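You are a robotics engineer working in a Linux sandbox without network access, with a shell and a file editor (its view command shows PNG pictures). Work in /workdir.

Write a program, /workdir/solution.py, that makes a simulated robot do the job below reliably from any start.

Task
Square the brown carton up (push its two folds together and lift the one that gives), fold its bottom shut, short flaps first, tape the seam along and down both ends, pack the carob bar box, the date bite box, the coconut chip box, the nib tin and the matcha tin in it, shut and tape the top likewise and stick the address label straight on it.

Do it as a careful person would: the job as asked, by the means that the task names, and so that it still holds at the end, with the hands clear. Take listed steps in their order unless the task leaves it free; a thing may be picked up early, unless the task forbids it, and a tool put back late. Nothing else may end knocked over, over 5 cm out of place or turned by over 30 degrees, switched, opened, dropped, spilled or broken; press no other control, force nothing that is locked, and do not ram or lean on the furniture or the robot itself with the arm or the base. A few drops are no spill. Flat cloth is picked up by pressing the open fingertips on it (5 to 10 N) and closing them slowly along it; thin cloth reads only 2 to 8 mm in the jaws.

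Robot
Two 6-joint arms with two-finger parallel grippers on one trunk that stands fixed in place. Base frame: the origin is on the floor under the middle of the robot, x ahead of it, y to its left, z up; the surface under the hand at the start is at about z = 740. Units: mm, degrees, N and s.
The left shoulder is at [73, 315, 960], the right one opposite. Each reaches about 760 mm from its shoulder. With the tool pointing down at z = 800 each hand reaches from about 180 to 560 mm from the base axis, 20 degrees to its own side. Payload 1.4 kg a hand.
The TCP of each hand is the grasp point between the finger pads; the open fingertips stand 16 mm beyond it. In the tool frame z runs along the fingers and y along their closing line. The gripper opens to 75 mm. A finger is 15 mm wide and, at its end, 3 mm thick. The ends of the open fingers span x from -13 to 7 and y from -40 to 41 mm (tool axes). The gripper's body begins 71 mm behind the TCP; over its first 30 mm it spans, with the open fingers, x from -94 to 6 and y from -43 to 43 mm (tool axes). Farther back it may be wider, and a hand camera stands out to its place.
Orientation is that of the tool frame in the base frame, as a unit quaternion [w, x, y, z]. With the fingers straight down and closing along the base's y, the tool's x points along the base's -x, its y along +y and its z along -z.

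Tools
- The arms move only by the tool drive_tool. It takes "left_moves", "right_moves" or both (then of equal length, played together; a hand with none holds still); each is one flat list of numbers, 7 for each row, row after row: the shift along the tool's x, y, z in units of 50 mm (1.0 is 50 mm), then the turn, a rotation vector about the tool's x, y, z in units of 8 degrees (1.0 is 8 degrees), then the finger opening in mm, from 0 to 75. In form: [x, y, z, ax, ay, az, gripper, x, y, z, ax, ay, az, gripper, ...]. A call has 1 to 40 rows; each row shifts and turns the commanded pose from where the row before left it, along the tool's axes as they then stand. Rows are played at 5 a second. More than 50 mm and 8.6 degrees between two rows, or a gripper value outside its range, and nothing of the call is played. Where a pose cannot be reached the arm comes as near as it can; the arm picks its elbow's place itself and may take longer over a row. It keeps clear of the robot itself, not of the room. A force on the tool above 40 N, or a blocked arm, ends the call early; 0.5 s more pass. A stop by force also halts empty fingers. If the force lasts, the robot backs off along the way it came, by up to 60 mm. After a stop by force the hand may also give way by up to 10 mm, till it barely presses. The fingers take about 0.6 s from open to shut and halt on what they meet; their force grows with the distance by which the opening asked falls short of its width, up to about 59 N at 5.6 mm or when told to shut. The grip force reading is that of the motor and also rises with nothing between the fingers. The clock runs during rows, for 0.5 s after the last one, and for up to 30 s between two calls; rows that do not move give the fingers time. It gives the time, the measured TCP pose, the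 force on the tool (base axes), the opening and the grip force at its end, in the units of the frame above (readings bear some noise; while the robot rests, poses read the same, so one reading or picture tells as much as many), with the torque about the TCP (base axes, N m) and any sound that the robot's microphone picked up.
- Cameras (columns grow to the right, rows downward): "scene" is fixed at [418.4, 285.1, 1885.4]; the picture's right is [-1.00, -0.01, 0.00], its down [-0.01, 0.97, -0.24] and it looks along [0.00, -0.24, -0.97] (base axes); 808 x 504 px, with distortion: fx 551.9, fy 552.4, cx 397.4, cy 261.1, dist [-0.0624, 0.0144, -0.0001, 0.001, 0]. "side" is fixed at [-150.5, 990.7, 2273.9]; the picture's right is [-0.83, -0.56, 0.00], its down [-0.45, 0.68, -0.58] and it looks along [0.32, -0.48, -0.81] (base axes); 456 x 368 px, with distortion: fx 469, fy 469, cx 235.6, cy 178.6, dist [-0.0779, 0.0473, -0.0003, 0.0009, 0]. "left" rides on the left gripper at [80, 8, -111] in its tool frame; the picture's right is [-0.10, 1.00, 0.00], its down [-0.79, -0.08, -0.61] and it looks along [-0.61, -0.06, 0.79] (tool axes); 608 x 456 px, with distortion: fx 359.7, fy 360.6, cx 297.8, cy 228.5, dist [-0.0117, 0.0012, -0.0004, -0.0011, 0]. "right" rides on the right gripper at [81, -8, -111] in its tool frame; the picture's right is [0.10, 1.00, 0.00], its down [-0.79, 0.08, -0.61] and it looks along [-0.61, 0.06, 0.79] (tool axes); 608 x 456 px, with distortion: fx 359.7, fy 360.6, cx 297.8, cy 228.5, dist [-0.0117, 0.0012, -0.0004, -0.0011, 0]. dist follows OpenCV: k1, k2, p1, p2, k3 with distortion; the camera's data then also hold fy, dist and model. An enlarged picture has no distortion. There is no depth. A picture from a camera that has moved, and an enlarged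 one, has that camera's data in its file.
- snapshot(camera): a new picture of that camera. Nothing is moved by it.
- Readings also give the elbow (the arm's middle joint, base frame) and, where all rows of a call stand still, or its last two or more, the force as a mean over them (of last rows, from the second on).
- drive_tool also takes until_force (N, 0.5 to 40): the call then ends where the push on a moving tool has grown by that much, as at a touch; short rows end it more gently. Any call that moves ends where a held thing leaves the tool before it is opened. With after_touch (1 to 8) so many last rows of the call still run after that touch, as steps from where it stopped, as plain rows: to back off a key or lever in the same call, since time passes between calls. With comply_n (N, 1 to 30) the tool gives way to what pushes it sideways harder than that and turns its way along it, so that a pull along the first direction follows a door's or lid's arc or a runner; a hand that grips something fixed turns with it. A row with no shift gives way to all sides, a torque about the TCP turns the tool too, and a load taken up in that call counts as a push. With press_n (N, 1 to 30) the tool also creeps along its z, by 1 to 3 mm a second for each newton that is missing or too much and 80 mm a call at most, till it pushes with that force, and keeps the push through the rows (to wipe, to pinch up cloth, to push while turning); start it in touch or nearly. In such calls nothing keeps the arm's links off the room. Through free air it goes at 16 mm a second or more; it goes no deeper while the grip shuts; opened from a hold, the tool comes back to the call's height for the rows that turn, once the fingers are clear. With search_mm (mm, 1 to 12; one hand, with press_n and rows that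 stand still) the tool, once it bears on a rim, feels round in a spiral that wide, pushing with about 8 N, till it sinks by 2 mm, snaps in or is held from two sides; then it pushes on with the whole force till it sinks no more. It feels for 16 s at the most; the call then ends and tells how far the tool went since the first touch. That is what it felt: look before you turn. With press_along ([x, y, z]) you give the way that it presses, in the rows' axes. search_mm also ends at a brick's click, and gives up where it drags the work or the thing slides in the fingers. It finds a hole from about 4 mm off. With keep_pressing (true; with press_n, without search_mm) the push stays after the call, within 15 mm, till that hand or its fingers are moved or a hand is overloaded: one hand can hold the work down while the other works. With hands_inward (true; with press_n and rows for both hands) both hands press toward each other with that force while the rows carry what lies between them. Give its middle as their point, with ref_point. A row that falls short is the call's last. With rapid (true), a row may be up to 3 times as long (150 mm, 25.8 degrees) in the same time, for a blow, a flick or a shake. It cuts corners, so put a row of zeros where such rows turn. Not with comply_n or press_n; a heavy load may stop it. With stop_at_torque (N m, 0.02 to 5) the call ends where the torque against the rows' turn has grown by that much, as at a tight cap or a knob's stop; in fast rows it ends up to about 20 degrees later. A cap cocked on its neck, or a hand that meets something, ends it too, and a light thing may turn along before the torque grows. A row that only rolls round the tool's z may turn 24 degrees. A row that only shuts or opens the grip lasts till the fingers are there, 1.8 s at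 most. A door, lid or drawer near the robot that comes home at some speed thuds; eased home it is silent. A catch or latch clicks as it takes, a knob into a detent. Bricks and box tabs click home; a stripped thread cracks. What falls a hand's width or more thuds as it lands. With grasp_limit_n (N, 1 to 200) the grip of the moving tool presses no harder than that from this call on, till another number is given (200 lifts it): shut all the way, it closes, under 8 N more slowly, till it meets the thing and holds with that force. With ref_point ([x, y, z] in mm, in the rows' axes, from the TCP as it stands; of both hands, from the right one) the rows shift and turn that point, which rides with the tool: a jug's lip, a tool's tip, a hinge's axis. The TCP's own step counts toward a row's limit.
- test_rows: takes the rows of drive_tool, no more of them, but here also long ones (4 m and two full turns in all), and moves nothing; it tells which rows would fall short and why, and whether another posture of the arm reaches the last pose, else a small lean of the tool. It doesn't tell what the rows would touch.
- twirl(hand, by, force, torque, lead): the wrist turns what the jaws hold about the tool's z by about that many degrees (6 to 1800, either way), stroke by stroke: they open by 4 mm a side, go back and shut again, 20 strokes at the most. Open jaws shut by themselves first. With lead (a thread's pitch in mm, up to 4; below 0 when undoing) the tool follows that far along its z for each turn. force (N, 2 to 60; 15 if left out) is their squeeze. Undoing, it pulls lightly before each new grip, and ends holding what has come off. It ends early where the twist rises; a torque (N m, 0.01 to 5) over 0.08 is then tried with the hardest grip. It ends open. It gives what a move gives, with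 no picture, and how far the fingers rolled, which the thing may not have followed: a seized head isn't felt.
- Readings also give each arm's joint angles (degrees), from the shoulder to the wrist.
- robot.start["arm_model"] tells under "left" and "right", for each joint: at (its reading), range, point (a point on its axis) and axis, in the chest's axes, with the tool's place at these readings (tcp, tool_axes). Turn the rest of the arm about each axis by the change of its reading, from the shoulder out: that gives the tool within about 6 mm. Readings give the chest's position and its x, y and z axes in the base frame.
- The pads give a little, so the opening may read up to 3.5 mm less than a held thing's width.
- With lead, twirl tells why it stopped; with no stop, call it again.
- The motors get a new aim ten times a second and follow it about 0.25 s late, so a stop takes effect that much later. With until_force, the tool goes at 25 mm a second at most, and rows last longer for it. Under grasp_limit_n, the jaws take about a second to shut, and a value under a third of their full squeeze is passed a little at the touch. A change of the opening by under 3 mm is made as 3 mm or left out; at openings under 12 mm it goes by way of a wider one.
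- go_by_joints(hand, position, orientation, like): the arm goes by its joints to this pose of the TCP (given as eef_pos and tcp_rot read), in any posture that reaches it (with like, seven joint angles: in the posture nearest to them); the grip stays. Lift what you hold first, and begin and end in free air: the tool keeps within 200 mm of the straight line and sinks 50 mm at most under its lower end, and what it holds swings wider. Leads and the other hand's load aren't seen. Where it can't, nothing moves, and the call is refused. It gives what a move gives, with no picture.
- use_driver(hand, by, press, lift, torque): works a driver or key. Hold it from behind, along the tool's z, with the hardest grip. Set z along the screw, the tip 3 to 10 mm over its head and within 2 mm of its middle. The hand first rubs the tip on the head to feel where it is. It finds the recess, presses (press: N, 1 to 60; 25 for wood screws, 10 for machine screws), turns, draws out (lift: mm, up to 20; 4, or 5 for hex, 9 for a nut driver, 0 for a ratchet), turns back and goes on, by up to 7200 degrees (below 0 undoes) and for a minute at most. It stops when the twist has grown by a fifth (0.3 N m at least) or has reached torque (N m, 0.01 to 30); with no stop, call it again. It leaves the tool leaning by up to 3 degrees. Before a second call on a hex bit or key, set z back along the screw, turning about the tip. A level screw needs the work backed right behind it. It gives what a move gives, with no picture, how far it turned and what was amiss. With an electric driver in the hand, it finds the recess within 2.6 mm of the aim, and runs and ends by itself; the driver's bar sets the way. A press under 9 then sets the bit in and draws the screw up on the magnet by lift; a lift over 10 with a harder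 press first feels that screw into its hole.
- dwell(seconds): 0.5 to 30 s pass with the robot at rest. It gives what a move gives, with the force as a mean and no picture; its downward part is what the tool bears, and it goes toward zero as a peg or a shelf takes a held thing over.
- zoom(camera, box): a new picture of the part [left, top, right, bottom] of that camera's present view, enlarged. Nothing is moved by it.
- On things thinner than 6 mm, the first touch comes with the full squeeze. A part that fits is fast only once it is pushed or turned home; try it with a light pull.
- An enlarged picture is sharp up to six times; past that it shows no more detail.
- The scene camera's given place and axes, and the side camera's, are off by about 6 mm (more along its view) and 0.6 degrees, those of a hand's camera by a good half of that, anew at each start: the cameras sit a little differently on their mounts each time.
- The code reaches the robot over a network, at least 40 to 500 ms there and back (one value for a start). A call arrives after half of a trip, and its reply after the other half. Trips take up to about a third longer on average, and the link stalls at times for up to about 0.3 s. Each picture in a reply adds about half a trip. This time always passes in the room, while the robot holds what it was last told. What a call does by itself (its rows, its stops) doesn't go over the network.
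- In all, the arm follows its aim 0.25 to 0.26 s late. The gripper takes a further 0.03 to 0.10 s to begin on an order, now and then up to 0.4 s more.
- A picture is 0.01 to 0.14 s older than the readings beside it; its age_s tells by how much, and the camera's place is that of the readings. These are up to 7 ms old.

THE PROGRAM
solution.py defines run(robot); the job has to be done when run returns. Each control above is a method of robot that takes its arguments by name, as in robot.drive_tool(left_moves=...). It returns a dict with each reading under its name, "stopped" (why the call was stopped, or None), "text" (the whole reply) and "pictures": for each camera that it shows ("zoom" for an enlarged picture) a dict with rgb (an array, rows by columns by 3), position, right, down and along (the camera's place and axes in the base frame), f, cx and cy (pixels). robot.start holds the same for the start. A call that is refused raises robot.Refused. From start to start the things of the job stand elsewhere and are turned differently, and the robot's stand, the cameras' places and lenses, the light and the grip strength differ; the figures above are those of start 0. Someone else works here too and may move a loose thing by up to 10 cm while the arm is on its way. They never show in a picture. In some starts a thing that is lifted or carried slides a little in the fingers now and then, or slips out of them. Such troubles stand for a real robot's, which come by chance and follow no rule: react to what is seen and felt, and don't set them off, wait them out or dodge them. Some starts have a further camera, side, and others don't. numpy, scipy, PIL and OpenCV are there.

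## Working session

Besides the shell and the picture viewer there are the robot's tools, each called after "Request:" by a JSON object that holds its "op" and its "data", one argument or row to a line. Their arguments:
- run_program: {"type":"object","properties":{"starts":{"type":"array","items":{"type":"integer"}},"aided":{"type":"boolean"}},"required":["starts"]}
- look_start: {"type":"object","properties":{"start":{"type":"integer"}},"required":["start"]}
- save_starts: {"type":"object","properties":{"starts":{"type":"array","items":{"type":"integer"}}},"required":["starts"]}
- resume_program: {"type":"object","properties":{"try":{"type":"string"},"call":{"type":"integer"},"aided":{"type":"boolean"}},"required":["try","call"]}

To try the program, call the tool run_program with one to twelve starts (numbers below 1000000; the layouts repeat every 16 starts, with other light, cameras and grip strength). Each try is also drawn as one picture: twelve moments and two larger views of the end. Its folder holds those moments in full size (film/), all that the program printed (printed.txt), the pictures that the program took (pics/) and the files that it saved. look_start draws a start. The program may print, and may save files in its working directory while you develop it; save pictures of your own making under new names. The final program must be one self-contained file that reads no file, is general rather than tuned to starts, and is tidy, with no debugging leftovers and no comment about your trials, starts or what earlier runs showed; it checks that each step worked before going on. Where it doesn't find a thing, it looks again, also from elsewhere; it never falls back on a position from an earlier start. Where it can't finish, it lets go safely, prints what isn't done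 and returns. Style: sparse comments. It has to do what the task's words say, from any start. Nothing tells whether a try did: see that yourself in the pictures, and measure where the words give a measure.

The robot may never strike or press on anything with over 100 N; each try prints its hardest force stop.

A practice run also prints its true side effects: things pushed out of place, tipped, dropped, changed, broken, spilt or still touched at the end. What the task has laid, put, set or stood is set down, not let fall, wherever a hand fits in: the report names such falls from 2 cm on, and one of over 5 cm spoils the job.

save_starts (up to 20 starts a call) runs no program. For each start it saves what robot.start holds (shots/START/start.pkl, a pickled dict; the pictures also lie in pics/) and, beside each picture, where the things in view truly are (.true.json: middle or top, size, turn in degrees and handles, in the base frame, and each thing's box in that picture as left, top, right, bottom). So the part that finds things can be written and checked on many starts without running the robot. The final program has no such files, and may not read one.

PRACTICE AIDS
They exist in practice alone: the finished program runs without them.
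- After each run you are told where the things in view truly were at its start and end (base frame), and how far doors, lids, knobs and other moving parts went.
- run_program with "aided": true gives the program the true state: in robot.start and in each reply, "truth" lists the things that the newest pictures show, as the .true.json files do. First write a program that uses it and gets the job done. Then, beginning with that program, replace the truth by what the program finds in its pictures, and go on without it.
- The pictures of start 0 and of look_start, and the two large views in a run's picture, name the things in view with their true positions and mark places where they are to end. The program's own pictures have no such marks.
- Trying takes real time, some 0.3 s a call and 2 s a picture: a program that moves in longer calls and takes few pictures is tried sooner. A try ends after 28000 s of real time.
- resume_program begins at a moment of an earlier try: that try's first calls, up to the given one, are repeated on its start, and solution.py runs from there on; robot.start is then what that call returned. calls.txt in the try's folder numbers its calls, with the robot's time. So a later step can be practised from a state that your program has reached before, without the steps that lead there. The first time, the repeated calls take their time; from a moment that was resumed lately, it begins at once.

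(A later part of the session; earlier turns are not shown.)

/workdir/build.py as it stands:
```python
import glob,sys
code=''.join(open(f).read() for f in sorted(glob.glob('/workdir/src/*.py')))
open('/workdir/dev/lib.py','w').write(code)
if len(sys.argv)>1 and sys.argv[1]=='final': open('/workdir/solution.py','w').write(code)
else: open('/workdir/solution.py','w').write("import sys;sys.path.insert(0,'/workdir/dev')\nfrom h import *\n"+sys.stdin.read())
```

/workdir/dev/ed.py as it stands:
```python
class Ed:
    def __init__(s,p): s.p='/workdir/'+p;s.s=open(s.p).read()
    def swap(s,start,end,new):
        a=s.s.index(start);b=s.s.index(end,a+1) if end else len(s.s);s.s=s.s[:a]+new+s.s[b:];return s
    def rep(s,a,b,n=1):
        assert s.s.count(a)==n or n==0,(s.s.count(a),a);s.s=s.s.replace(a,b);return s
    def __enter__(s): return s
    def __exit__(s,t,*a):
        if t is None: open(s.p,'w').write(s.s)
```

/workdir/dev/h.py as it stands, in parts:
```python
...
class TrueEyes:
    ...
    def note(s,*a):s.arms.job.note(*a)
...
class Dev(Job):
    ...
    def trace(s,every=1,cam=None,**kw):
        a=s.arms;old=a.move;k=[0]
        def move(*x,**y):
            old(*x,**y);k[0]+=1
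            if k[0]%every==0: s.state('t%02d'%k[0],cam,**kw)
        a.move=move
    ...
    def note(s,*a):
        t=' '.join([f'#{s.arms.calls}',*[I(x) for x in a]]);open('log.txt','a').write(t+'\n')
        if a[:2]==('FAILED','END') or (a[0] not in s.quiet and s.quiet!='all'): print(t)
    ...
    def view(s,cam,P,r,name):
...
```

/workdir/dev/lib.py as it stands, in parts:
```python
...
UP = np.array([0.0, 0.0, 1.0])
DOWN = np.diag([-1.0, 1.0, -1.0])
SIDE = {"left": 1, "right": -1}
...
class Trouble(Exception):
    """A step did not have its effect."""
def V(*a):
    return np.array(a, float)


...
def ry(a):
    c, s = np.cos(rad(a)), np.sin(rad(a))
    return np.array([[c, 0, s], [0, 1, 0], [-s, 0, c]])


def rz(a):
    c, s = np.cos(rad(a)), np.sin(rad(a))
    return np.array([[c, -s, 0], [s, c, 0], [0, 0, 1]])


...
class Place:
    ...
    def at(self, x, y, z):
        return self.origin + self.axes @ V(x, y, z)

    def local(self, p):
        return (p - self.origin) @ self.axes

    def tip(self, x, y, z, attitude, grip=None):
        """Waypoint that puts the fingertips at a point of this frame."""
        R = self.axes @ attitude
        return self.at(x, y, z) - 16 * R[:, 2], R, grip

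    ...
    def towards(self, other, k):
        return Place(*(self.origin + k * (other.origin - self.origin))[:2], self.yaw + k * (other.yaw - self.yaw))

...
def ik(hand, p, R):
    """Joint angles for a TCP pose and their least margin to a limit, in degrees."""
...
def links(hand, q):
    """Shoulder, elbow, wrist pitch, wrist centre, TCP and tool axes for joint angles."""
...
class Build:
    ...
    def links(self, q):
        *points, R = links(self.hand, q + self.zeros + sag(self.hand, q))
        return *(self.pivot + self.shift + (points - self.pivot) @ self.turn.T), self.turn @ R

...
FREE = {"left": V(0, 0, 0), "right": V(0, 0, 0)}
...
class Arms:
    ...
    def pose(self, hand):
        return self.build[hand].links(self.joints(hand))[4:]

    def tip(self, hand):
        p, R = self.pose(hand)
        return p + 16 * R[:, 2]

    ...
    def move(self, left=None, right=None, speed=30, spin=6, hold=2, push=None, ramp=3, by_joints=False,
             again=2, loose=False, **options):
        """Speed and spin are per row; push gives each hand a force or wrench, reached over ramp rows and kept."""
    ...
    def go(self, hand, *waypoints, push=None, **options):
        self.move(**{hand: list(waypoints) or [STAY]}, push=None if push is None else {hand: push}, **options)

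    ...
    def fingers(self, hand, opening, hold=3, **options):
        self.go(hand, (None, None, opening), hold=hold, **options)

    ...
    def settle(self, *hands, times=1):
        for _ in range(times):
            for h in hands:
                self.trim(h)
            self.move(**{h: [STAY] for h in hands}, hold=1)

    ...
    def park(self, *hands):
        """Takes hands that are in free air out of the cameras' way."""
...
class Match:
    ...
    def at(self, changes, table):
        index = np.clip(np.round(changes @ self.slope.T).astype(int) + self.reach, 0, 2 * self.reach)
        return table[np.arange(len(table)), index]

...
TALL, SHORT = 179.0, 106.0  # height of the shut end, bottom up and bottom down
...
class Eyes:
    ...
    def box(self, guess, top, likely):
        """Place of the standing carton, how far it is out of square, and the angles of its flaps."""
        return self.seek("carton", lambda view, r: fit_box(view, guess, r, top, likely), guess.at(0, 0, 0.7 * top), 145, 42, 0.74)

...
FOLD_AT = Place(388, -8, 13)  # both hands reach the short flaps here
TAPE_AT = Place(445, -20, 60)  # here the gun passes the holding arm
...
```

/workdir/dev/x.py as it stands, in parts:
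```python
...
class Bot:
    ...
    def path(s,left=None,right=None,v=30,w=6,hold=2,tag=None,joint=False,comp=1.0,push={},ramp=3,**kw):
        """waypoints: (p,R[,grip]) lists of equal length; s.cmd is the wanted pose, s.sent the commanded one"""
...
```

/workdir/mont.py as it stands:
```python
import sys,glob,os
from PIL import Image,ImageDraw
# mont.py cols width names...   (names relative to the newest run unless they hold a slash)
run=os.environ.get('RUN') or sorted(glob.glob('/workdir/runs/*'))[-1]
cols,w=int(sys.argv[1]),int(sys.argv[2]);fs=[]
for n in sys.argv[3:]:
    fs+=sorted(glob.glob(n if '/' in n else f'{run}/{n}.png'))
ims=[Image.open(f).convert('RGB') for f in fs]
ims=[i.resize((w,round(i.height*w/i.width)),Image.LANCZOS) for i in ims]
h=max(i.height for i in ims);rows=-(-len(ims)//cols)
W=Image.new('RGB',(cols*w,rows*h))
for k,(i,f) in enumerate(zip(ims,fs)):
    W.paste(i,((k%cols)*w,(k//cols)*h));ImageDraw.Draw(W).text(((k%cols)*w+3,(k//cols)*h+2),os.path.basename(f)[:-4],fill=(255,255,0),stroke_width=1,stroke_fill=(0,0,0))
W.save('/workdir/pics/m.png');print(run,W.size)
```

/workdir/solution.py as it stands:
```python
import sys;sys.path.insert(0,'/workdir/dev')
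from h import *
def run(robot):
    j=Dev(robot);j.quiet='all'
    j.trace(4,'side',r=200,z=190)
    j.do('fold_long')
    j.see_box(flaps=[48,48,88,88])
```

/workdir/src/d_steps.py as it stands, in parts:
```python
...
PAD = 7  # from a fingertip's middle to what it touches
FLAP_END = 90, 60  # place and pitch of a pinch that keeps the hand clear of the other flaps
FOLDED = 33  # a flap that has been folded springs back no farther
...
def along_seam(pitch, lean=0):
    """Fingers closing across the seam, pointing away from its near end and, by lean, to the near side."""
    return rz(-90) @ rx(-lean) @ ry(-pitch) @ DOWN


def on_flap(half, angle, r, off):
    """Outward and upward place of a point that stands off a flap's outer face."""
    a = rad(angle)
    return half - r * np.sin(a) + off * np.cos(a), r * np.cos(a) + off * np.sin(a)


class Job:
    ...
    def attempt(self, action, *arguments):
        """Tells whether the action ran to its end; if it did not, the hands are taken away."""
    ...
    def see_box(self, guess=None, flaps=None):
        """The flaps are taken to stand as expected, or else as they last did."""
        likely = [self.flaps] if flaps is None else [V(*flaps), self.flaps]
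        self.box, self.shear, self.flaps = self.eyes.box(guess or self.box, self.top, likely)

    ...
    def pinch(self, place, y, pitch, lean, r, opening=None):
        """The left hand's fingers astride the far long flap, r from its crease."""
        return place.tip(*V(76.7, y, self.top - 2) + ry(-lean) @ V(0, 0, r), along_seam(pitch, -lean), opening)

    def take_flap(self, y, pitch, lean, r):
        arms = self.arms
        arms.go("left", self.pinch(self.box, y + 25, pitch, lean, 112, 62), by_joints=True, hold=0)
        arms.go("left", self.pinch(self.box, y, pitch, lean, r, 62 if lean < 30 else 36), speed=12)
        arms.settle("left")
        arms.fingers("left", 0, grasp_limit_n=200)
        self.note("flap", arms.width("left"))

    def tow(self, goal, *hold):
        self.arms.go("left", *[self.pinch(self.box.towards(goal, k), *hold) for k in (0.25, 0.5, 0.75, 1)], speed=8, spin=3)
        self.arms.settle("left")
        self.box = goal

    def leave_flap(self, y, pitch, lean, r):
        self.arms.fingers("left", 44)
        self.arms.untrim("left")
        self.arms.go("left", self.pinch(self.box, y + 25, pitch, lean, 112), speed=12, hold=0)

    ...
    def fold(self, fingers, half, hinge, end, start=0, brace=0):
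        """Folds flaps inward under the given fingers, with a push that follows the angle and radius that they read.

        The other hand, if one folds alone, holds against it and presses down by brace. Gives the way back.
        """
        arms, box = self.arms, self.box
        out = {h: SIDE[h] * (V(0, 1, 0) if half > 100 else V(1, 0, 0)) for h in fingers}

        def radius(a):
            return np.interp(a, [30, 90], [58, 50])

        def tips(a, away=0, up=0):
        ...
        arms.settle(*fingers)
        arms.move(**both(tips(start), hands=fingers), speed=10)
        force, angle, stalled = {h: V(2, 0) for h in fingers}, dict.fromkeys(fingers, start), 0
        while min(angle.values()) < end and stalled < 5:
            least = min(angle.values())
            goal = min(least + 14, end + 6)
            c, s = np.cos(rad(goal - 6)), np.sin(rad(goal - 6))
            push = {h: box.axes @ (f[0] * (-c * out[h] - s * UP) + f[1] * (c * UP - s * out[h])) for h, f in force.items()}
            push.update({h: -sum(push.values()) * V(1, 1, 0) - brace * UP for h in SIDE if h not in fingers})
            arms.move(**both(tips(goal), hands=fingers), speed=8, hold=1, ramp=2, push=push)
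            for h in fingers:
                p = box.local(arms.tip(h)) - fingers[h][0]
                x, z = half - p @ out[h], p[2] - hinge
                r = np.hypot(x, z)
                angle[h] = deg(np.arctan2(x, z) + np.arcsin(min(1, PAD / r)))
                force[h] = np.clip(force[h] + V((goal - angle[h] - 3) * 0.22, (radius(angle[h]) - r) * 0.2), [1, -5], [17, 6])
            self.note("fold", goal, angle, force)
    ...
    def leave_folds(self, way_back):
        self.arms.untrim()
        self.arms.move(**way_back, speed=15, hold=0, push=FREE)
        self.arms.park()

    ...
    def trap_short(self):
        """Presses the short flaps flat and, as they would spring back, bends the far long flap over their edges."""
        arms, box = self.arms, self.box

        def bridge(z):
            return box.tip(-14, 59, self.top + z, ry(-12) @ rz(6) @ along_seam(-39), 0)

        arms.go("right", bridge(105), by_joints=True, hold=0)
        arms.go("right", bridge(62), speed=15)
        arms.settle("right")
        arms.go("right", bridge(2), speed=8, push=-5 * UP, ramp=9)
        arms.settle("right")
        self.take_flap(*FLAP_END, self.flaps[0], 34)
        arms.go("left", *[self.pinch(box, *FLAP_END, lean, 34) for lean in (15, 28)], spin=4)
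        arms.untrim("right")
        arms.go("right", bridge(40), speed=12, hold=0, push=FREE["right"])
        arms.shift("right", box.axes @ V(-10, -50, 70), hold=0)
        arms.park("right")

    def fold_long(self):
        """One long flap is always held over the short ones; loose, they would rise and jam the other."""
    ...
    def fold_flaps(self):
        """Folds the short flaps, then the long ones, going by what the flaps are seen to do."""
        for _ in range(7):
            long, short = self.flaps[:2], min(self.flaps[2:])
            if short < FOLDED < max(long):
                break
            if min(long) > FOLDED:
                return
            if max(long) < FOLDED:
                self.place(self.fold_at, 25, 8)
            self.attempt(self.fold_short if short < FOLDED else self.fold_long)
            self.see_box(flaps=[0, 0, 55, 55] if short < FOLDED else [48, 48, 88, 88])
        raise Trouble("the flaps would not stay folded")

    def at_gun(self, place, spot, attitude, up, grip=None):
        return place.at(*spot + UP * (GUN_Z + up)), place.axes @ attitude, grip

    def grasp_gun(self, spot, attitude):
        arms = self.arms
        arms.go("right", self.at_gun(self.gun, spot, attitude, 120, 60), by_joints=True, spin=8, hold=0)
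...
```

View /workdir/pics/m.png

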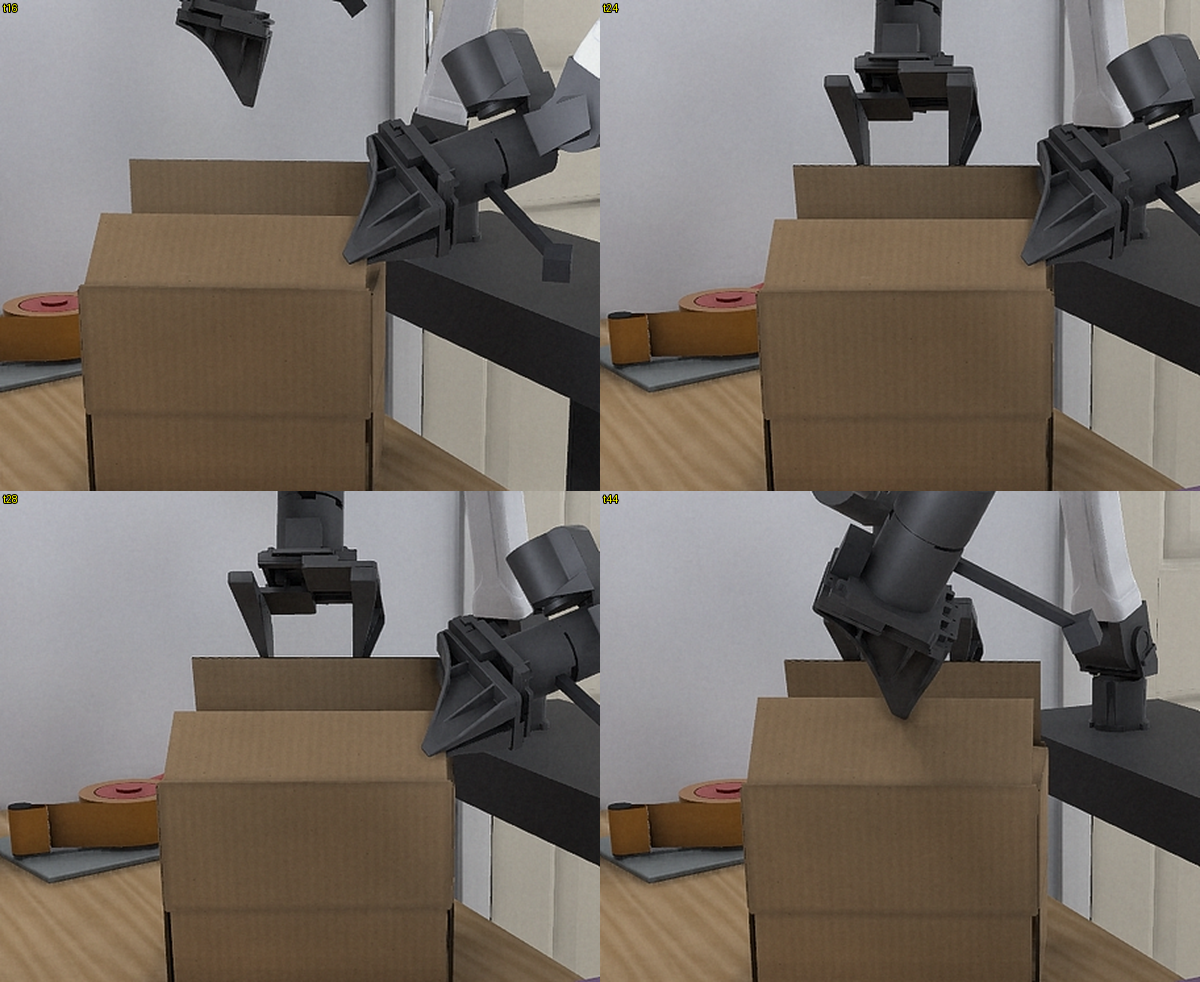

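```bash
cd /workdir && for r in 081_start9 091_start9 094_start9 099_start12 099_start4 101_start9; do echo "--- $r"; grep -E " fold | box |carton|==" runs/$r/log.txt | sed -E 's/^#[0-9]+ //; s/fold //' | cut -c1-90 | head -64 | paste -sd'|' | cut -c1-1500; done; grep -n "def fold_long" -A22 src_old1/d_steps.py | cut -c1-150
```

```text
--- 081_start9
box 403,-26,791 19 top 1,0,100 ft1 lt1 rt1 lw90 rw90|14 13/12 2,0/2,0|26 21/16 2,0/3,1|30 23/23 3,1/4,2|37 28/32 5,3/5,2|42 33/39 6,4/4,2|47 39/45 7,5/4,3|53 49/52 7,5/4,3|63 61/62 7,5/4,2|75 74/72 6,5/3,2|86 85/83 6,4/4,1|97 97/95 5,4/3,0|104 104/104 5,4/2,0|box 403,-28,791 19 top 1,0,100 ft1 lt51 rt55 lw90 rw90|box 403,-27,792 19 top 0,0,100 fb90 lb90 bt-0 ft-0 lt97 rt101 lw90 rw90|box 407,-26,793 18 top 0,0,100 lb90 rb90 bt42 ft-0 lt96 rt95 lw90 rw90|box 398,-42,812 17 top -16,5,99 bb90 fb90 rb90 bt10 ft-0 lt73 rt86 rw90|box 370,245,949 92 top -3,12,99 bb90 rb90 bt8 ft-0 lt67 rt85 rw90|box 357,250,928 93 top 26,13,96 bb90 rb90 bt7 ft-0 lt57 rt88 rw88
--- 091_start9
box 403,-28,791 19 top 1,0,100 ft1 lt51 rt55 lw90 rw90|box 409,-40,792 19 top 0,0,100 bb90 fb90 rb90 bt-1 ft1 lt98 rt88 rw90|box 411,-38,792 22 top 0,0,100 bb90 fb90 rb90 bt23 ft1 lt102 rt94 rw90|box 409,-39,793 21 top -1,0,100 bb90 rb90 bt23 ft1 lt82 rt84 rw90|box 402,-52,801 17 top -6,3,100 bb90 fb90 rb90 bt63 ft-10 rt88 rw90|box 459,-25,793 61 top 0,-1,100 bb90 fb90 rb90 bt19 ft-1 lt80 rt82 rw90|box 460,-25,792 61 top 0,0,100 fb90 bt19 ft-1 lt80 rt82 rw90|box 451,-18,791 61 top 0,0,100 bt20 ft-1 lt81 rt83 rw90|14 17/14 1,0/1,0|28 19/20 2,0/2,2|33 21/22 4,1/4,4|35 22/25 6,1/5,4|36 24/27 8,1/7,5|38 28/30 10,1/8,5|42 41/33 10,1/9,6|47 59/41 6,1/10,5|55 61/53 4,1/10,5|67 67/67 4,1/9,3|81 78/81 4,1/8,2|92 89/92 4,1/8,0|box 454,-17,791 61 top 1,1,100 bt44 ft44 lt87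 rt87 rw90
--- 094_start9
box 391,-10,791 19 top 1,0,100 ft1 lt1 rt1 lw90 rw90|carob bar box 23,288,24 -21 0 |carob bar box 27,258,24 -21 0 |carob bar box 27,258,24 -21 0 |carob bar box 35,-24,29 1 14 |date bite box 97,259,26 -21 0 |date bite box 97,259,26 -21 0 |date bite box -28,-26,29 3 11 |coconut chip box 167,233,26 -21 0 |coconut chip box 167,233,26 -21 0 |coconut chip box -28,-25,65 2 11 |box 393,-10,791 19 top 1,0,100 ft1 lt-2 rt-0 lw90 rw90|14 14/12 1,0/2,0|26 21/17 2,1/3,1|31 24/24 3,2/4,2|38 28/33 4,4/4,3|42 33/37 6,5/5,4|47 41/45 6,6/5,4|55 52/54 6,6/4,4|66 64/66 6,6/4,4|78 76/75 6,6/4,3|89 89/87 5,5/3,2|101 101/99 4,4/3,1|box 393,-10,791 19 top 1,0,100 ft1 lt49 rt53 lw90 rw90|box 393,-3,792 18 top 0,0,100 fb90 rb90 bt-2 ft1 lt104 rt90 rw90|box 392,-3,792 18 top 0,0,100 fb90 rb90 bt24 ft1 lt104 rt90 rw90|box 391,-3,792 19 top 0,0,100 bb90 rb90 bt24 ft1 lt82 rt84 rw90|box 389,-7,793 18 top -1,-1,100 bb90 rb90 bt64 ft-15 lt88 rt88 rw90|box 439,-23,792 59 top 0,0,100 bb90 fb90 rb90 bt20 ft-2 lt81 rt82 rw90|box 438,-22,791 59 top 0,0,100 bt20 ft-2 lt81 rt82 rw90|14 20/11 1,0/2,0|25 20/16 1,0/3,2|30 21/19 3,1/5,4|33 23/22 4,1/7,5|36 25/24 6,1/9,5|38 27/27 8,2/10,6|41 29/29 10,2/12,6|43 32/31 11,2/14,6|45 62/42 7,1/14,6|56 64/59 5,1/13,6|73 72/76 4,0/12,6|86 87/91 3,0/10,5|94 90/93 4,-1/9,5|box 440,-18,791 59 top 1,0,100 bt45 ft46 lt87 rt87 rw90|box 440,-18,790 59 top 1,1,100 bt90 ft90 lt90 rt90 rw90
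--- 099_start12
== survey done #11 t4|== lay_out done #23 t26|box 408,-52,818 -1 top 100,-2,0 bb0 rb-0 rt-0 rw92|== square done #45 t74|box 376,-12,865 17 top -1,0,-100 fb1 lb0 rb-0 lw90 rw90|== stand done #58 t101|== ready_gun done #75 t125|14 -1/-2 5,0/5,0|12 -2/-2 7,0/7,-1|12 -1/-1 9,1/9,-1|13 -1/0 12,1/12,-1|13 -1/1 14,1/14,-2|box 385,-33,865 18 top -1,0,-100 fb1 lb1 rb0 lw92 rw92|== fold_short done #90 t148|box 430,-14,866 57 top -2,2,-100 bb17 fb1 lb-18 ft2 lw76|== trap_short done #114 t195|box 436,-31,865 61 top -2,0,-100 fb1 lb-18 rb-1 ft1 lw78|14 17/13 1,0/2,0|27 21/22 2,0/2,2|35 25/28 3,0/3,3|39 29/31 5,0/4,4|43 34/34 6,1/5,5|48 39/38 7,1/7,6|52 42/42 9,1/8,6|56 48/51 10,2/9,6|62 54/64 11,1/8,6|68 64/74 11,1/6,6|78 79/84 10,0/4,6|93 95/93 9,0/3,6|box 428,-5,865 55 top -2,1,-100 fb1 lb-18 rb-39 ft-0 lw67|== fold_long done #147 t241|box 431,-17,866 50 top -2,-1,-100 bb91 fb1 lb-18 ft-3 lt1 lw68
--- 099_start4
== survey done #11 t4|== lay_out done #35 t46|box 403,-59,818 9 top 99,16,0 bb0 rb0 rt0 rw91|== square done #83 t157|box 385,-12,866 12 top 0,0,-100 fb0 lb0 rb0 lt1 rt0 lw90 rw90|== stand done #96 t190|== ready_gun done #113 t216|14 13/14 2,0/1,0|27 23/19 2,0/3,1|33 27/23 3,0/4,2|37 28/31 4,1/5,3|42 31/38 6,3/5,4|45 35/42 7,5/5,4|49 39/45 9,6/5,5|53 47/49 10,6/6,5|61 54/58 10,6/5,5|68 64/68 11,6/5,5|78 71/74 11,6/5,5|85 74/79 13,6/6,5|88 100/90 10,3/5,3|104 119/101 6,1/5,0|box 384,0,866 10 top 0,0,-100 fb-1 lb68 rb55 lt1 rt0 lw88 rw88|== fold_short done #137 t252|box 450,-17,864 52 top -2,-1,-100 fb-1 lb78 rb88 ft1 lw88|== trap_short done #161 t305|box 440,-6,867 47 top 0,0,-100 bb22 fb-1 lb77 lt1 lw88|box 443,-6,867 48 top 0,0,-100 bb21 fb-1 lb78 lt1 lw88|box 438,-7,867 46 top 0,0,-100 bb21 fb-1 lb79 lt1 lw88|box 448,0,867 62 top 1,0,-100 bb21 fb-1 lb79 lw89|box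 448,0,867 62 top 1,0,-100 bb21 fb-1 lb79 lw89
--- 101_start9
saw flat carton scene 411,-26,-9 0.78 err 0,0,0|saw flat carton scene 411,-26,-9 0.71 err 0,0,0|saw flat carton scene 411,-26,-9 0.78 err 0,0,0|saw carob bar box scene 336,266,178 0.74 err 2,-2,0|saw carob bar box scene 335,266,178 0.76 err 1,-2,0|saw date bite box scene 415,263,178 0.67 err 1,-2,0|saw date bite box scene 415,263,178 0.68 err 1,-2,0|saw coconut chip box scene 490,260,177 0.69 err 1,-3,-1|saw coconut chip box scene 490,260,177 0.70 err 1,-3,-1|== survey done #70 t89|saw flat carton scene 415,-7,-7 0.77 err 0,0,0|saw opened carton scene 405,-29,-10 91 0.82 err 0,-3,0 true l92 b0 - l0 r0|== square done #104 t180|saw carton scene 370,-8,15 -3 4,-1,0,1 0.90 err 0,-1,0 true l89 b2 f0 l0 r0|== stand done #116 t208|== ready_gun done #132 t235|14 10/11 2,0/2,0|24 16/15 3,1/3,1|29 18/20 5,3/5,1|32 23/27 6,3/5,2|37 30/33 7,4/6,2|44 41/41 7,5/5,3|55 53/54 7,5/5,3|67 68/66 6,5/5,3|80 80/78 5,5/4,4|92 92/91 5,5/4,3|104 103/102 4,3/4,1|saw carton scene 370,-9,15 -3 4,-1,56,57 0.90 err 0,-1,0 true l89 b2 f0 l55 r55|saw carton scene 442,-25,60 0 21,-2,76,90 0.86 err -1,-1,0 true l89 b19 f-1 l78 r85|14 13/13 2,0/2,0|27 13/19 4,0/3,1|27 14/19 6,0/4,2|28 16/19 8,0/5,2|30 18/19 10,1/7,3|32 20/19 12,1/9,4|33 21/19 14,1/11,5|33 23/20 16,1/13,6|34 25/21 17,1/16,6|35 27/22 17,1/17,6|saw carton scene 434,-41,60 0 29,1,79,91 0.85 err -1,-1,0 true l89 b27 f1 l82 r86|MISSED carton scene 427,-40,46 14 26,19,77,70 0.51 err 12,49,-30 true l89 b28 f1 l82 r86|saw carton scene 416,-90,76 2 28,
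280:    def fold_long(self):
281-        def finger(h, a):
282-            return V(0, 35, 0), *((along_seam(27, 25), 0) if h == "left" else (ry(-33) @ DOWN, 70))
283-
284-        self.drag(TAPE_AT, 88, LEAN)
285-        self.fold(76.7, self.top - 2, finger, {"left": 6, "right": 7}, 88)
286-        self.box = self.eyes.box(self.box, self.top, 88, 48)
287-
288-    def at_gun(self, place, spot, attitude, up, grip=None):
289-        return place.at(*spot + UP * (GUN_Z + up)), place.axes @ attitude, grip
290-
291-    def grasp_gun(self, spot, attitude):
292-        arms = self.arms
293-        arms.go("right", self.at_gun(self.gun, spot, attitude, 120, 60), by_joints=True, spin=8, hold=0)
294-        arms.go("right", self.at_gun(self.gun, spot, attitude, 35))
295-        arms.settle("right")
296-        self.eyes.gun_below(self.gun)
297-        arms.go("right", self.at_gun(self.gun, spot, attitude, 0), speed=8)
298-        arms.fingers("right", 0, hold=4, grasp_limit_n=200)
299-        self.note("handle", arms.width("right"))
300-        arms.untrim("right")
301-        arms.go("right", self.at_gun(self.gun, spot, attitude, 24), speed=6, push=3.5 * UP)
302-
```

```bash
cd /workdir && python - <<'E'
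import sys;sys.path.insert(0,'dev')
from ed import Ed
with Ed('src/d_steps.py') as e:
    e.rep('self.arms.fingers("left", 44)','self.arms.fingers("left", np.interp(lean, [20, 56], [44, 16]))')
    e.rep('for h in SIDE if h not in fingers})','for h in SIDE if brace and h not in fingers})')
    e.rep('''        The other hand, if one folds alone, holds against it and presses down by brace. Gives the way back.''','''        With a brace, the other hand holds against it and presses down that hard. Gives the way back.''')
    e.swap('    def fold_long(self):','    def at_gun(','''    def over_far(self, y, attitude, angle, up=0):
        x, z = on_flap(76.7, angle, 55, PAD)
        return self.box.tip(x, y, self.top - 2 + z + up, attitude, 0)

    def touch_far(self, hand, y, attitude, angle):
        arms = self.arms
        arms.go(hand, self.over_far(y, attitude, angle, 75), by_joints=True, hold=0)
        arms.go(hand, self.over_far(y, attitude, angle, 20), speed=15)
        arms.settle(hand)
        arms.go(hand, self.over_far(y, attitude, angle + 4), speed=8, push=-4 * UP)

    def flatten_far(self, hand, y, attitude):
        self.arms.go(hand, *[self.over_far(y, attitude, a) for a in (66, 78, 92)], speed=6, push=-13 * UP, ramp=8, hold=4)
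        self.note("flat", self.box.local(self.arms.tip(hand)) - self.top * UP)
        return [self.over_far(y, attitude, 66, 4), self.over_far(y, attitude, 45, 25), self.over_far(y, attitude, 45, 70)]

    def fold_far(self):
        """The pinch cannot bend the flap all the way, so the right hand takes over."""
        arms, finger = self.arms, (-45, rz(-28) @ ry(-24) @ DOWN)
        self.trap_short()
        arms.go("left", *[self.pinch(self.box, *FLAP_END, lean, 34) for lean in (42, 56)], spin=4)
        self.tow(self.tape_at, *FLAP_END, 56, 34)
        self.touch_far("right", *finger, 56)
        self.leave_flap(*FLAP_END, 56, 34)
        way_back = self.flatten_far("right", *finger)
        arms.park("left")
        self.leave_folds({"right": way_back})

    def fold_near(self):
        """Pressed flat, the far flap keeps the short ones from jamming the near one."""
        finger = 10, along_seam(27, 20)
        self.touch_far("left", *finger, self.flaps[0])
        way_back = {"left": self.flatten_far("left", *finger)}
        way_back.update(self.fold({"right": (V(0, -5, 0), ry(-33) @ DOWN, 70)}, 76.7, self.top - 2, 86, self.flaps[1], 15))
        self.leave_folds(way_back)

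    def fold_flaps(self):
        """Folds the short flaps, then the long ones, going by what the flaps are seen to do."""
        for _ in range(9):
            far, near, short = *self.flaps[:2], min(self.flaps[2:])
            if short < FOLDED < max(far, near):
                break
            if min(far, near) > FOLDED:
                return
            if short < FOLDED:
                self.place(self.fold_at, 25, 8)
                action, after, flaps = self.fold_short, self.box, [0, 0, 55, 55]
            elif far < FOLDED:
                self.place(self.fold_at, 25, 8)
                action, after, flaps = self.fold_far, self.tape_at, [47, near, 85, 85]
            else:
                self.place(self.tape_at, 20, 7)
                action, after, flaps = self.fold_near, self.box, [47, 47, 85, 85]
            self.see_box(after if self.attempt(action) else self.box, flaps)
        raise Trouble("the flaps would not stay folded")

''')
    e.rep('''                self.place(self.fold_at, 25, 8)
                action, after, flaps = self.fold_short, self.box, [0, 0, 55, 55]
            elif far < FOLDED:
                self.place(self.fold_at, 25, 8)
                action, after, flaps = self.fold_far, self.tape_at, [47, near, 85, 85]
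            else:
                self.place(self.tape_at, 20, 7)
                action, after, flaps = self.fold_near, self.box, [47, 47, 85, 85]
            self.see_box(after if self.attempt(action) else self.box, flaps)
''','''                place, action, outcome = self.fold_at, self.fold_short, [0, 0, 55, 55]
            elif far < FOLDED:
                place, action, outcome = self.fold_at, self.fold_far, [47, near, 85, 85]
            else:
                place, action, outcome = self.tape_at, self.fold_near, [47, 47, 85, 85]
            self.place(place, 22, 8)
            self.attempt(action)
            self.see_box(flaps=outcome)
''')
E
python build.py <<'E'
def run(robot):
    j=Dev(robot);j.quiet='all'
    j.trace(4,'side',r=200,z=190)
    j.do('fold_far',lambda:j.see_box(flaps=[47,0,85,85]),'fold_near',lambda:j.see_box(flaps=[47,47,85,85]))
E
```

```text
(no output)
```

Request:
{"op": "resume_program", "data": {
  "try": "107_start9",
  "call": 150,
  "aided": true
}}

```text
start 9: the program ran to its end; ended at 354 s after 39 calls; force stops 0; side effects: parcel back is still touched; picture: runs/113_start9/film.png
truly, at the start (base frame, mm): brown carton middle [396.0, -24.0, 742.0], turned -99.0 degrees; carob bar box middle [319.0, 270.0, 764.0], turned -92.0 degrees; brown carton inside top [352.0, -18.0, 818.0], turned -99.0 degrees; date bite box middle [399.0, 267.0, 766.0], turned -92.0 degrees; coconut chip box middle [474.0, 265.0, 766.0], turned -92.0 degrees; nib tin middle [547.0, 308.0, 767.0], turned -92.0 degrees; matcha tin middle [544.0, 218.0, 767.0], turned -92.0 degrees; address label middle [749.0, -386.0, 815.0], turned -64.0 degrees; brown carton front bottom flap middle [308.0, -11.0, 742.0], turned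 to 0.0 degrees (shut 90.0, open 0.0); brown carton left bottom flap middle [317.0, 23.0, 748.0], turned to 0.0 degrees (shut 90.0, open 0.0); brown carton back bottom flap middle [285.0, -159.0, 751.0], turned to 0.0 degrees (shut 90.0, open 0.0); brown carton left wall middle [401.0, 10.0, 748.0], turned to 2.0 degrees (shut 90.0, open 0.0); brown carton back wall middle [373.0, -172.0, 751.0], turned to 178.0 degrees (shut 90.0, open 0.0); brown carton front top flap middle [484.0, -38.0, 742.0], turned to 0.0 degrees (shut 90.0, open 0.0); brown carton left top flap middle [485.0, -3.0, 748.0], turned to 0.0 degrees (shut 90.0, open 0.0); brown carton back top flap middle [461.0, -186.0, 751.0], turned to 0.0 degrees (shut 90.0, open 0.0)
truly, at the end (base frame, mm): brown carton middle [287.0, -77.0, 866.0], turned -67.0 degrees; carob bar box middle [319.0, 270.0, 764.0], turned -92.0 degrees; brown carton inside top [358.0, -47.0, 911.0], turned -67.0 degrees; date bite box middle [399.0, 267.0, 766.0], turned -92.0 degrees; coconut chip box middle [474.0, 265.0, 766.0], turned -92.0 degrees; nib tin middle [547.0, 308.0, 767.0], turned -92.0 degrees; matcha tin middle [544.0, 218.0, 767.0], turned -92.0 degrees; address label middle [749.0, -386.0, 815.0], turned -64.0 degrees; brown carton back wall middle [430.0, -20.0, 866.0], turned to 91.5 degrees (shut 90.0, open 0.0); brown carton back bottom flap middle [415.0, -26.0, 952.0], turned to 25.2 degrees (shut 90.0, open 0.0); brown carton right bottom flap middle [389.0, -116.0, 916.0], turned to 86.4 degrees (shut 90.0, open 0.0); brown carton back top flap middle [430.0, -19.0, 778.0], turned to -0.7 degrees (shut 90.0, open 0.0); brown carton left bottom flap middle [328.0, 19.0, 920.0], turned to 80.5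 degrees (shut 90.0, open 0.0); brown carton left wall middle [314.0, 54.0, 866.0], turned to 88.5 degrees (shut 90.0, open 0.0); brown carton right top flap middle [403.0, -151.0, 782.0], turned to -0.0 degrees (shut 90.0, open 0.0); brown carton front bottom flap middle [288.0, -77.0, 955.0], turned to 0.6 degrees (shut 90.0, open 0.0)
truly, parts that move: brown carton front bottom flap turns from 90 (shut) to 0 (open) degrees: 0 at the start, 0 to 0.6 on the way, 0.6 at the end; brown carton left bottom flap turns from 90 (shut) to 0 (open) degrees: 0 at the start, 0 to 100.4 on the way, 80.5 at the end; brown carton back bottom flap turns from 90 (shut) to 0 (open) degrees: 0 at the start, 0 to 55.2 on the way, 25.2 at the end; brown carton left wall turns from 90 (shut) to 0 (open) degrees: 2 at the start, 2 to 89.5 on the way, 88.5 at the end; brown carton back wall turns from 90 (shut) to 0 (open) degrees: 178 at the start, 90.5 to 178 on the way, 91.5 at the end; brown carton front top flap turns from 90 (shut) to 0 (open) degrees: 0 at the start, 0 to 0.7 on the way, 0.7 at the end; brown carton left top flap turns from 90 (shut) to 0 (open) degrees: 0 at the start, 0 to 0.8 on the way, 0.8 at the end; brown carton back top flap turns from 90 (shut) to 0 (open) degrees: 0 at the start, -0.8 to 1.3 on the way, -0.7 at the end
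resumed at 150 err 0.0
t04 #154 387,-9,125 13 up 0,1,-100 wall 89 b1 f1 l98 r101
t08 #161 387,-9,126 13 up 0,1,-100 wall 89 b1 f1 l100 r103
t12 #167 384,-9,126 13 up 1,1,-100 wall 89 b25 f1 l82 r85
t16 #174 440,-27,127 58 up 0,1,-100 wall 88 b54 f1 l86 r89
t20 #180 439,-27,126 58 up -1,0,-100 wall 88 b55 f1 l86 r89
t24 #186 373,-50,126 23 up 0,0,-100 wall 88 b25 f1 l80 r86
#189 FAILED END the right hand cannot reach there ['fold_far', 'leave_folds', 'move', 'move', 'move']
```

```bash
cd /workdir && cat $(ls -d runs/* | tail -1)/log.txt | cut -c1-120 | head -50 | paste -sd'|'
```

```text
#164 flap 3|#176 !! reach right -23 496,-16,1043 33,53,15,87,90,1|#177 !! reach right -3 496,-16,988 33,58,15,82,90,1|#185 flat 8,-39,-37|#189 !! reach right -28 500,-9,1045 34,54,15,87,91,1|#189 FAILED END the right hand cannot reach there ['fold_far', 'leave_folds', 'move', 'move', 'move']
```

```bash
cd /workdir && cat > /tmp/r.py <<'E'
import sys;sys.path.insert(0,'/workdir/dev')
from lib import *
def pinch(place,top,y,pitch,lean,r): return place.tip(*V(76.7,y,top-2)+ry(-lean)@V(0,0,r),along_seam(pitch,-lean))
for top in (TALL,SHORT):
 for k in (0,.3,.6,1):
  pl=FOLD_AT.towards(TAPE_AT,k)
  o=[int(ik('left',*pinch(pl,top,90,60,L,40)[:2])[1]) for L in (56,66,74,80)]
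  q=ik('left',*pinch(pl,top,90,60,74,40)[:2])[0];c=links('left',q)
  m=[]
  for a,away,up in((0,22,50),(0,22,0),(45,0,0),(90,0,0)):
    x,z=on_flap(76.7,a,55,7);m.append(int(ik('right',*pl.tip(-x-away,-15,top-2+z+up,ry(-33)@DOWN)[:2])[1]))
  print(top,k,o,q.round(),'w',c[3].round(),'c',c[2].round(),'cam',(c[4]+c[5]@V(80,8,-111)).round(),m)
E
python /tmp/r.py
```

```text
179.0 0 [18, 12, 8, -5] [ 29.  13. 165. -80.  71. -79.] w [253. 193. 964.] c [189. 228. 974.] cam [379. 236. 934.] [28, 39, 44, 52]
179.0 0.3 [16, 12, 7, -4] [ 42.  13. 165. -80.  98. -75.] w [226. 150. 964.] c [171. 199. 974.] cam [337. 223. 934.] [34, 46, 48, 56]
179.0 0.6 [21, 18, 13, 1] [ 54.  16. 158. -75. 123. -71.] w [209.  98. 964.] c [165. 157. 976.] cam [299. 196. 934.] [35, 47, 49, 56]
179.0 1 [35, 30, 27, 18] [ 63.  23. 141. -58. 151. -62.] w [206.  18. 964.] c [174.  81. 984.] cam [260. 140. 934.] [28, 40, 42, 49]
106.0 0 [14, -5, -20, -30] [  29.   45.  162. -109.   71.  -79.] w [253. 193. 891.] c [189. 228. 901.] cam [379. 236. 861.] [44, 52, 60, 61]
106.0 0.3 [11, -6, -20, -29] [  42.   45.  162. -109.   98.  -75.] w [226. 150. 891.] c [171. 199. 901.] cam [337. 223. 861.] [51, 48, 60, 61]
106.0 0.6 [16, 1, -11, -19] [ 54.  43. 156. -99. 123. -71.] w [209.  98. 891.] c [165. 157. 903.] cam [299. 196. 861.] [52, 50, 63, 64]
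106.0 1 [31, 24, 12, 2] [ 63.  41. 141. -76. 151. -62.] w [206.  18. 891.] c [174.  81. 911.] cam [260. 140. 861.] [45, 56, 58, 64]
```

```bash
cd /workdir && python - <<'E'
import sys;sys.path.insert(0,'dev')
from ed import Ed
with Ed('src/d_steps.py') as e:
    e.rep('self.arms.fingers("left", np.interp(lean, [20, 56], [44, 16]))','self.arms.fingers("left", 40)')
    e.rep('self.flaps[0], 34)','self.flaps[0], 42)')
    e.rep('lean, 34) for lean in (15, 28)','lean, 42) for lean in (15, 28)')
    e.swap('    def over_far(self','    def at_gun(','''    def fold_long(self):
        """One long flap is always held well down over the short ones; if they rose, they would jam the other."""
        arms, (far, near) = self.arms, self.flaps[:2]

        def lean_to(*leans):
            arms.go("left", *[self.pinch(self.box, *FLAP_END, lean, 42) for lean in leans], spin=4)

        self.trap_short() if far < FOLDED else self.take_flap(*FLAP_END, far, 42)
        lean_to(42, 54)
        self.tow(self.tape_at, *FLAP_END, 54, 42)
        lean_to(63, 72)
        arms.settle("left")
        way_back = self.fold({"right": (V(0, 0, 0), ry(-33) @ DOWN, 70)}, 76.7, self.top - 2, 86, near, 1)
        arms.move(push={"left": FREE["left"], "right": -14 * UP})
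        lean_to(56, 42, 28)
        self.leave_flap(*FLAP_END, 28, 42)
        way_back.update(self.fold({"left": (V(0, 0, 0), along_seam(27, 25), 0)}, 76.7, self.top - 2, 86, 22, 14))
        self.leave_folds(way_back)

    def fold_flaps(self):
        """Folds the short flaps, then the long ones, going by what the flaps are seen to do."""
        for _ in range(7):
            long, short = self.flaps[:2], min(self.flaps[2:])
            if short < FOLDED < max(long):
                break
            if min(long) > FOLDED:
                return
            if long[0] < FOLDED:
                self.place(self.fold_at, 25, 8)
            self.attempt(self.fold_short if short < FOLDED else self.fold_long)
            self.see_box(flaps=[0, 0, 55, 55] if short < FOLDED else [47, 47, 86, 86])
        raise Trouble("the flaps would not stay folded")

''')
E
python build.py <<'E'
def run(robot):
    j=Dev(robot);j.quiet='all'
    j.trace(4,'side',r=200,z=190)
    j.do('fold_long',lambda:j.see_box(flaps=[47,47,85,85]))
E
```

```text
(no output)
```

Request:
{"op": "resume_program", "data": {
  "try": "107_start9",
  "call": 150,
  "aided": true
}}

```text
start 9: the program ran to its end; ended at 387 s after 74 calls; force stops 0; side effects: none; picture: runs/114_start9/film.png
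truly, at the start (base frame, mm): brown carton middle [396.0, -24.0, 742.0], turned -99.0 degrees; carob bar box middle [319.0, 270.0, 764.0], turned -92.0 degrees; brown carton inside top [352.0, -18.0, 818.0], turned -99.0 degrees; date bite box middle [399.0, 267.0, 766.0], turned -92.0 degrees; coconut chip box middle [474.0, 265.0, 766.0], turned -92.0 degrees; nib tin middle [547.0, 308.0, 767.0], turned -92.0 degrees; matcha tin middle [544.0, 218.0, 767.0], turned -92.0 degrees; address label middle [749.0, -386.0, 815.0], turned -64.0 degrees; brown carton front bottom flap middle [308.0, -11.0, 742.0], turned to 0.0 degrees (shut 90.0, open 0.0); brown carton left bottom flap middle [317.0, 23.0, 748.0], turned to 0.0 degrees (shut 90.0, open 0.0); brown carton back bottom flap middle [285.0, -159.0, 751.0], turned to 0.0 degrees (shut 90.0, open 0.0); brown carton left wall middle [401.0, 10.0, 748.0], turned to 2.0 degrees (shut 90.0, open 0.0); brown carton back wall middle [373.0, -172.0, 751.0], turned to 178.0 degrees (shut 90.0, open 0.0); brown carton front top flap middle [484.0, -38.0, 742.0], turned to 0.0 degrees (shut 90.0, open 0.0); brown carton left top flap middle [485.0, -3.0, 748.0], turned to 0.0 degrees (shut 90.0, open 0.0); brown carton back top flap middle [461.0, -186.0, 751.0], turned to 0.0 degrees (shut 90.0, open 0.0)
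truly, at the end (base frame, mm): brown carton middle [394.0, -72.0, 866.0], turned -30.0 degrees; carob bar box middle [319.0, 270.0, 764.0], turned -92.0 degrees; brown carton inside top [432.0, -6.0, 911.0], turned -30.0 degrees; date bite box middle [399.0, 267.0, 766.0], turned -92.0 degrees; coconut chip box middle [474.0, 265.0, 766.0], turned -92.0 degrees; nib tin middle [547.0, 308.0, 767.0], turned -92.0 degrees; matcha tin middle [544.0, 218.0, 767.0], turned -92.0 degrees; address label middle [749.0, -386.0, 815.0], turned -64.0 degrees; red tape gun middle [459.0, -457.0, 777.0], turned 39.0 degrees; tape gun board middle [451.0, -445.0, 744.0], turned -77.0 degrees; brown carton front bottom flap middle [394.0, -72.0, 955.0], turned to 1.4 degrees (shut 90.0, open 0.0); snack board middle [429.0, 266.0, 744.0], turned -92.0 degrees; brown carton front top flap middle [394.0, -72.0, 778.0], turned to 0.2 degrees (shut 90.0, open 0.0)
truly, parts that move: brown carton front bottom flap turns from 90 (shut) to 0 (open) degrees: 0 at the start, -6.5 to 7.2 on the way, 1.4 at the end; brown carton left bottom flap turns from 90 (shut) to 0 (open) degrees: 0 at the start, 0 to 100.7 on the way, 84.4 at the end; brown carton back bottom flap turns from 90 (shut) to 0 (open) degrees: 0 at the start, 0 to 90.3 on the way, 45.7 at the end; brown carton left wall turns from 90 (shut) to 0 (open) degrees: 2 at the start, 2 to 89.5 on the way, 87.6 at the end; brown carton back wall turns from 90 (shut) to 0 (open) degrees: 178 at the start, 90.5 to 178 on the way, 92.4 at the end; brown carton front top flap turns from 90 (shut) to 0 (open) degrees: 0 at the start, -5.6 to 2.8 on the way, 0.2 at the end; brown carton left top flap turns from 90 (shut) to 0 (open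) degrees: 0 at the start, 0 to 0.8 on the way, 0.8 at the end; brown carton back top flap turns from 90 (shut) to 0 (open) degrees: 0 at the start, -0.8 to 1.3 on the way, -0 at the end
resumed at 150 err 0.0
t04 #154 387,-9,125 13 up 0,1,-100 wall 89 b1 f1 l98 r101
t08 #161 387,-9,126 13 up 0,1,-100 wall 89 b1 f1 l100 r103
t12 #167 384,-9,127 13 up 1,1,-100 wall 89 b25 f1 l82 r85
t16 #174 440,-26,127 58 up 0,1,-100 wall 88 b52 f1 l86 r89
t20 #180 439,-27,130 58 up 2,1,-100 wall 88 b68 f-6 l87 r89
t24 #186 446,-5,130 63 up 2,1,-100 wall 88 b68 f-6 l87 r89
t28 #192 446,-6,127 63 up 0,-1,-100 wall 88 b70 f-3 l88 r89
t32 #198 448,-10,125 62 up 0,0,-100 wall 88 b30 f2 l81 r88
t36 #204 448,-11,126 62 up 0,0,-100 wall 88 b32 f2 l81 r88
t40 #210 446,-15,125 60 up 0,0,-100 wall 88 b38 f3 l83 r88
t44 #216 443,-16,125 61 up 0,0,-100 wall 88 b85 f7 l89 r90
```

```bash
cd /workdir && cat $(ls -d runs/* | tail -1)/log.txt | cut -c1-120 | head -50 | paste -sd'|'
```

```text
#164 flap 3|#185 fold 15 -1 5,0|#188 fold 13 -1 7,0|#189 fold 13 -1 10,0|#190 fold 13 0 12,0|#191 fold 14 0 14,0|#206 fold 36 25 4,0|#207 fold 39 28 6,0|#208 fold 42 31 7,0|#209 fold 45 33 9,-1|#212 fold 47 36 11,-1|#213 fold 50 41 12,-1|#214 fold 55 46 14,-2|#215 fold 60 56 14,-2|#218 fold 70 82 11,-2|#219 fold 92 90 11,-2|== fold_long done #223 t387|#224 saw carton scene 449,-10,60 -2 48,1,80,94 0.82 err 0,-1,0 true l88 b46 f1 l84 r88|== <lambda> done #224 t387
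```

```bash
cd /workdir && python build.py <<'E'
def run(robot):
    j=Dev(robot);j.quiet='all'
    j.view('side',j.box.at(-20,90,220),110,'a');j.view('scene',j.box.at(-20,90,220),110,'b');j.view('right',None,0,'c');j.view('left',None,0,'d')
    a=j.arms;p,R=a.pose('left');print(j.box.local(a.tip('left')),j.box.axes.T@R*100,j.box.local(a.aim['left'][0]+16*a.aim['left'][1][:,2]))
E
```

```text
(no output)
```

Request:
{"op": "resume_program", "data": {
  "try": "114_start9",
  "call": 185,
  "aided": true
}}

```text
start 9: the program ran to its end; ended at 348 s after 6 calls; force stops 0; side effects: parcel back bottom is still touched; parcel front bottom is still touched; picture: runs/115_start9/film.png
truly, at the start (base frame, mm): brown carton middle [396.0, -24.0, 742.0], turned -99.0 degrees; carob bar box middle [319.0, 270.0, 764.0], turned -92.0 degrees; brown carton inside top [352.0, -18.0, 818.0], turned -99.0 degrees; date bite box middle [399.0, 267.0, 766.0], turned -92.0 degrees; coconut chip box middle [474.0, 265.0, 766.0], turned -92.0 degrees; nib tin middle [547.0, 308.0, 767.0], turned -92.0 degrees; matcha tin middle [544.0, 218.0, 767.0], turned -92.0 degrees; address label middle [749.0, -386.0, 815.0], turned -64.0 degrees; brown carton front bottom flap middle [308.0, -11.0, 742.0], turned to 0.0 degrees (shut 90.0, open 0.0); brown carton left bottom flap middle [317.0, 23.0, 748.0], turned to 0.0 degrees (shut 90.0, open 0.0); brown carton back bottom flap middle [285.0, -159.0, 751.0], turned to 0.0 degrees (shut 90.0, open 0.0); brown carton left wall middle [401.0, 10.0, 748.0], turned to 2.0 degrees (shut 90.0, open 0.0); brown carton back wall middle [373.0, -172.0, 751.0], turned to 178.0 degrees (shut 90.0, open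 0.0); brown carton front top flap middle [484.0, -38.0, 742.0], turned to 0.0 degrees (shut 90.0, open 0.0); brown carton left top flap middle [485.0, -3.0, 748.0], turned to 0.0 degrees (shut 90.0, open 0.0); brown carton back top flap middle [461.0, -186.0, 751.0], turned to 0.0 degrees (shut 90.0, open 0.0)
truly, at the end (base frame, mm): brown carton middle [395.0, -71.0, 869.0], turned -26.0 degrees; carob bar box middle [319.0, 270.0, 764.0], turned -92.0 degrees; brown carton inside top [427.0, -2.0, 915.0], turned -26.0 degrees; date bite box middle [399.0, 267.0, 766.0], turned -92.0 degrees; coconut chip box middle [474.0, 265.0, 766.0], turned -92.0 degrees; nib tin middle [547.0, 308.0, 767.0], turned -92.0 degrees; matcha tin middle [544.0, 218.0, 767.0], turned -92.0 degrees; address label middle [749.0, -386.0, 815.0], turned -64.0 degrees; brown carton front bottom flap middle [390.0, -75.0, 957.0], turned to -6.2 degrees (shut 90.0, open 0.0); brown carton left bottom flap middle [363.0, 28.0, 917.0], turned to 87.3 degrees (shut 90.0, open 0.0); brown carton left wall middle [331.0, 47.0, 867.0], turned to 87.5 degrees (shut 90.0, open 0.0); brown carton back bottom flap middle [451.0, 32.0, 936.0], turned to 68.3 degrees (shut 90.0, open 0.0); brown carton back wall middle [468.0, 64.0, 872.0], turned to 92.5 degrees (shut 90.0, open 0.0); brown carton right bottom flap middle [497.0, -35.0, 919.0], turned to 89.1 degrees (shut 90.0, open 0.0); brown carton left top flap middle [334.0, 47.0, 783.0], turned to 0.8 degrees (shut 90.0, open 0.0); brown carton right wall middle [532.0, -53.0, 873.0], turned to 87.5 degrees (shut 90.0, open 0.0)
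truly, parts that move: brown carton front bottom flap turns from 90 (shut) to 0 (open) degrees: 0 at the start, -6.5 to 0.6 on the way, -6.2 at the end; brown carton left bottom flap turns from 90 (shut) to 0 (open) degrees: 0 at the start, 0 to 100.7 on the way, 87.3 at the end; brown carton back bottom flap turns from 90 (shut) to 0 (open) degrees: 0 at the start, 0 to 68.5 on the way, 68.3 at the end; brown carton left wall turns from 90 (shut) to 0 (open) degrees: 2 at the start, 2 to 89.5 on the way, 87.5 at the end; brown carton back wall turns from 90 (shut) to 0 (open) degrees: 178 at the start, 90.5 to 178 on the way, 92.5 at the end; brown carton front top flap turns from 90 (shut) to 0 (open) degrees: 0 at the start, 0 to 0.5 on the way, 0.4 at the end; brown carton left top flap turns from 90 (shut) to 0 (open) degrees: 0 at the start, 0 to 0.8 on the way, 0.8 at the end; brown carton back top flap turns from 90 (shut) to 0 (open) degrees: 0 at the start, 0 to 1.1 on the way, 1.1 at the end
resumed at 185 err 1.0
[ 47.   95.1 196.8] [[ 78.   33.4  52.9]
 [ 53.6   8.  -84. ]
 [-32.4  93.9 -11.7]] [ 36.8  90.  190. ]
```

```bash
cd /workdir && python mont.py 2 560 a b c d
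```

```text
/workdir/runs/115_start9 (1120, 916)
```

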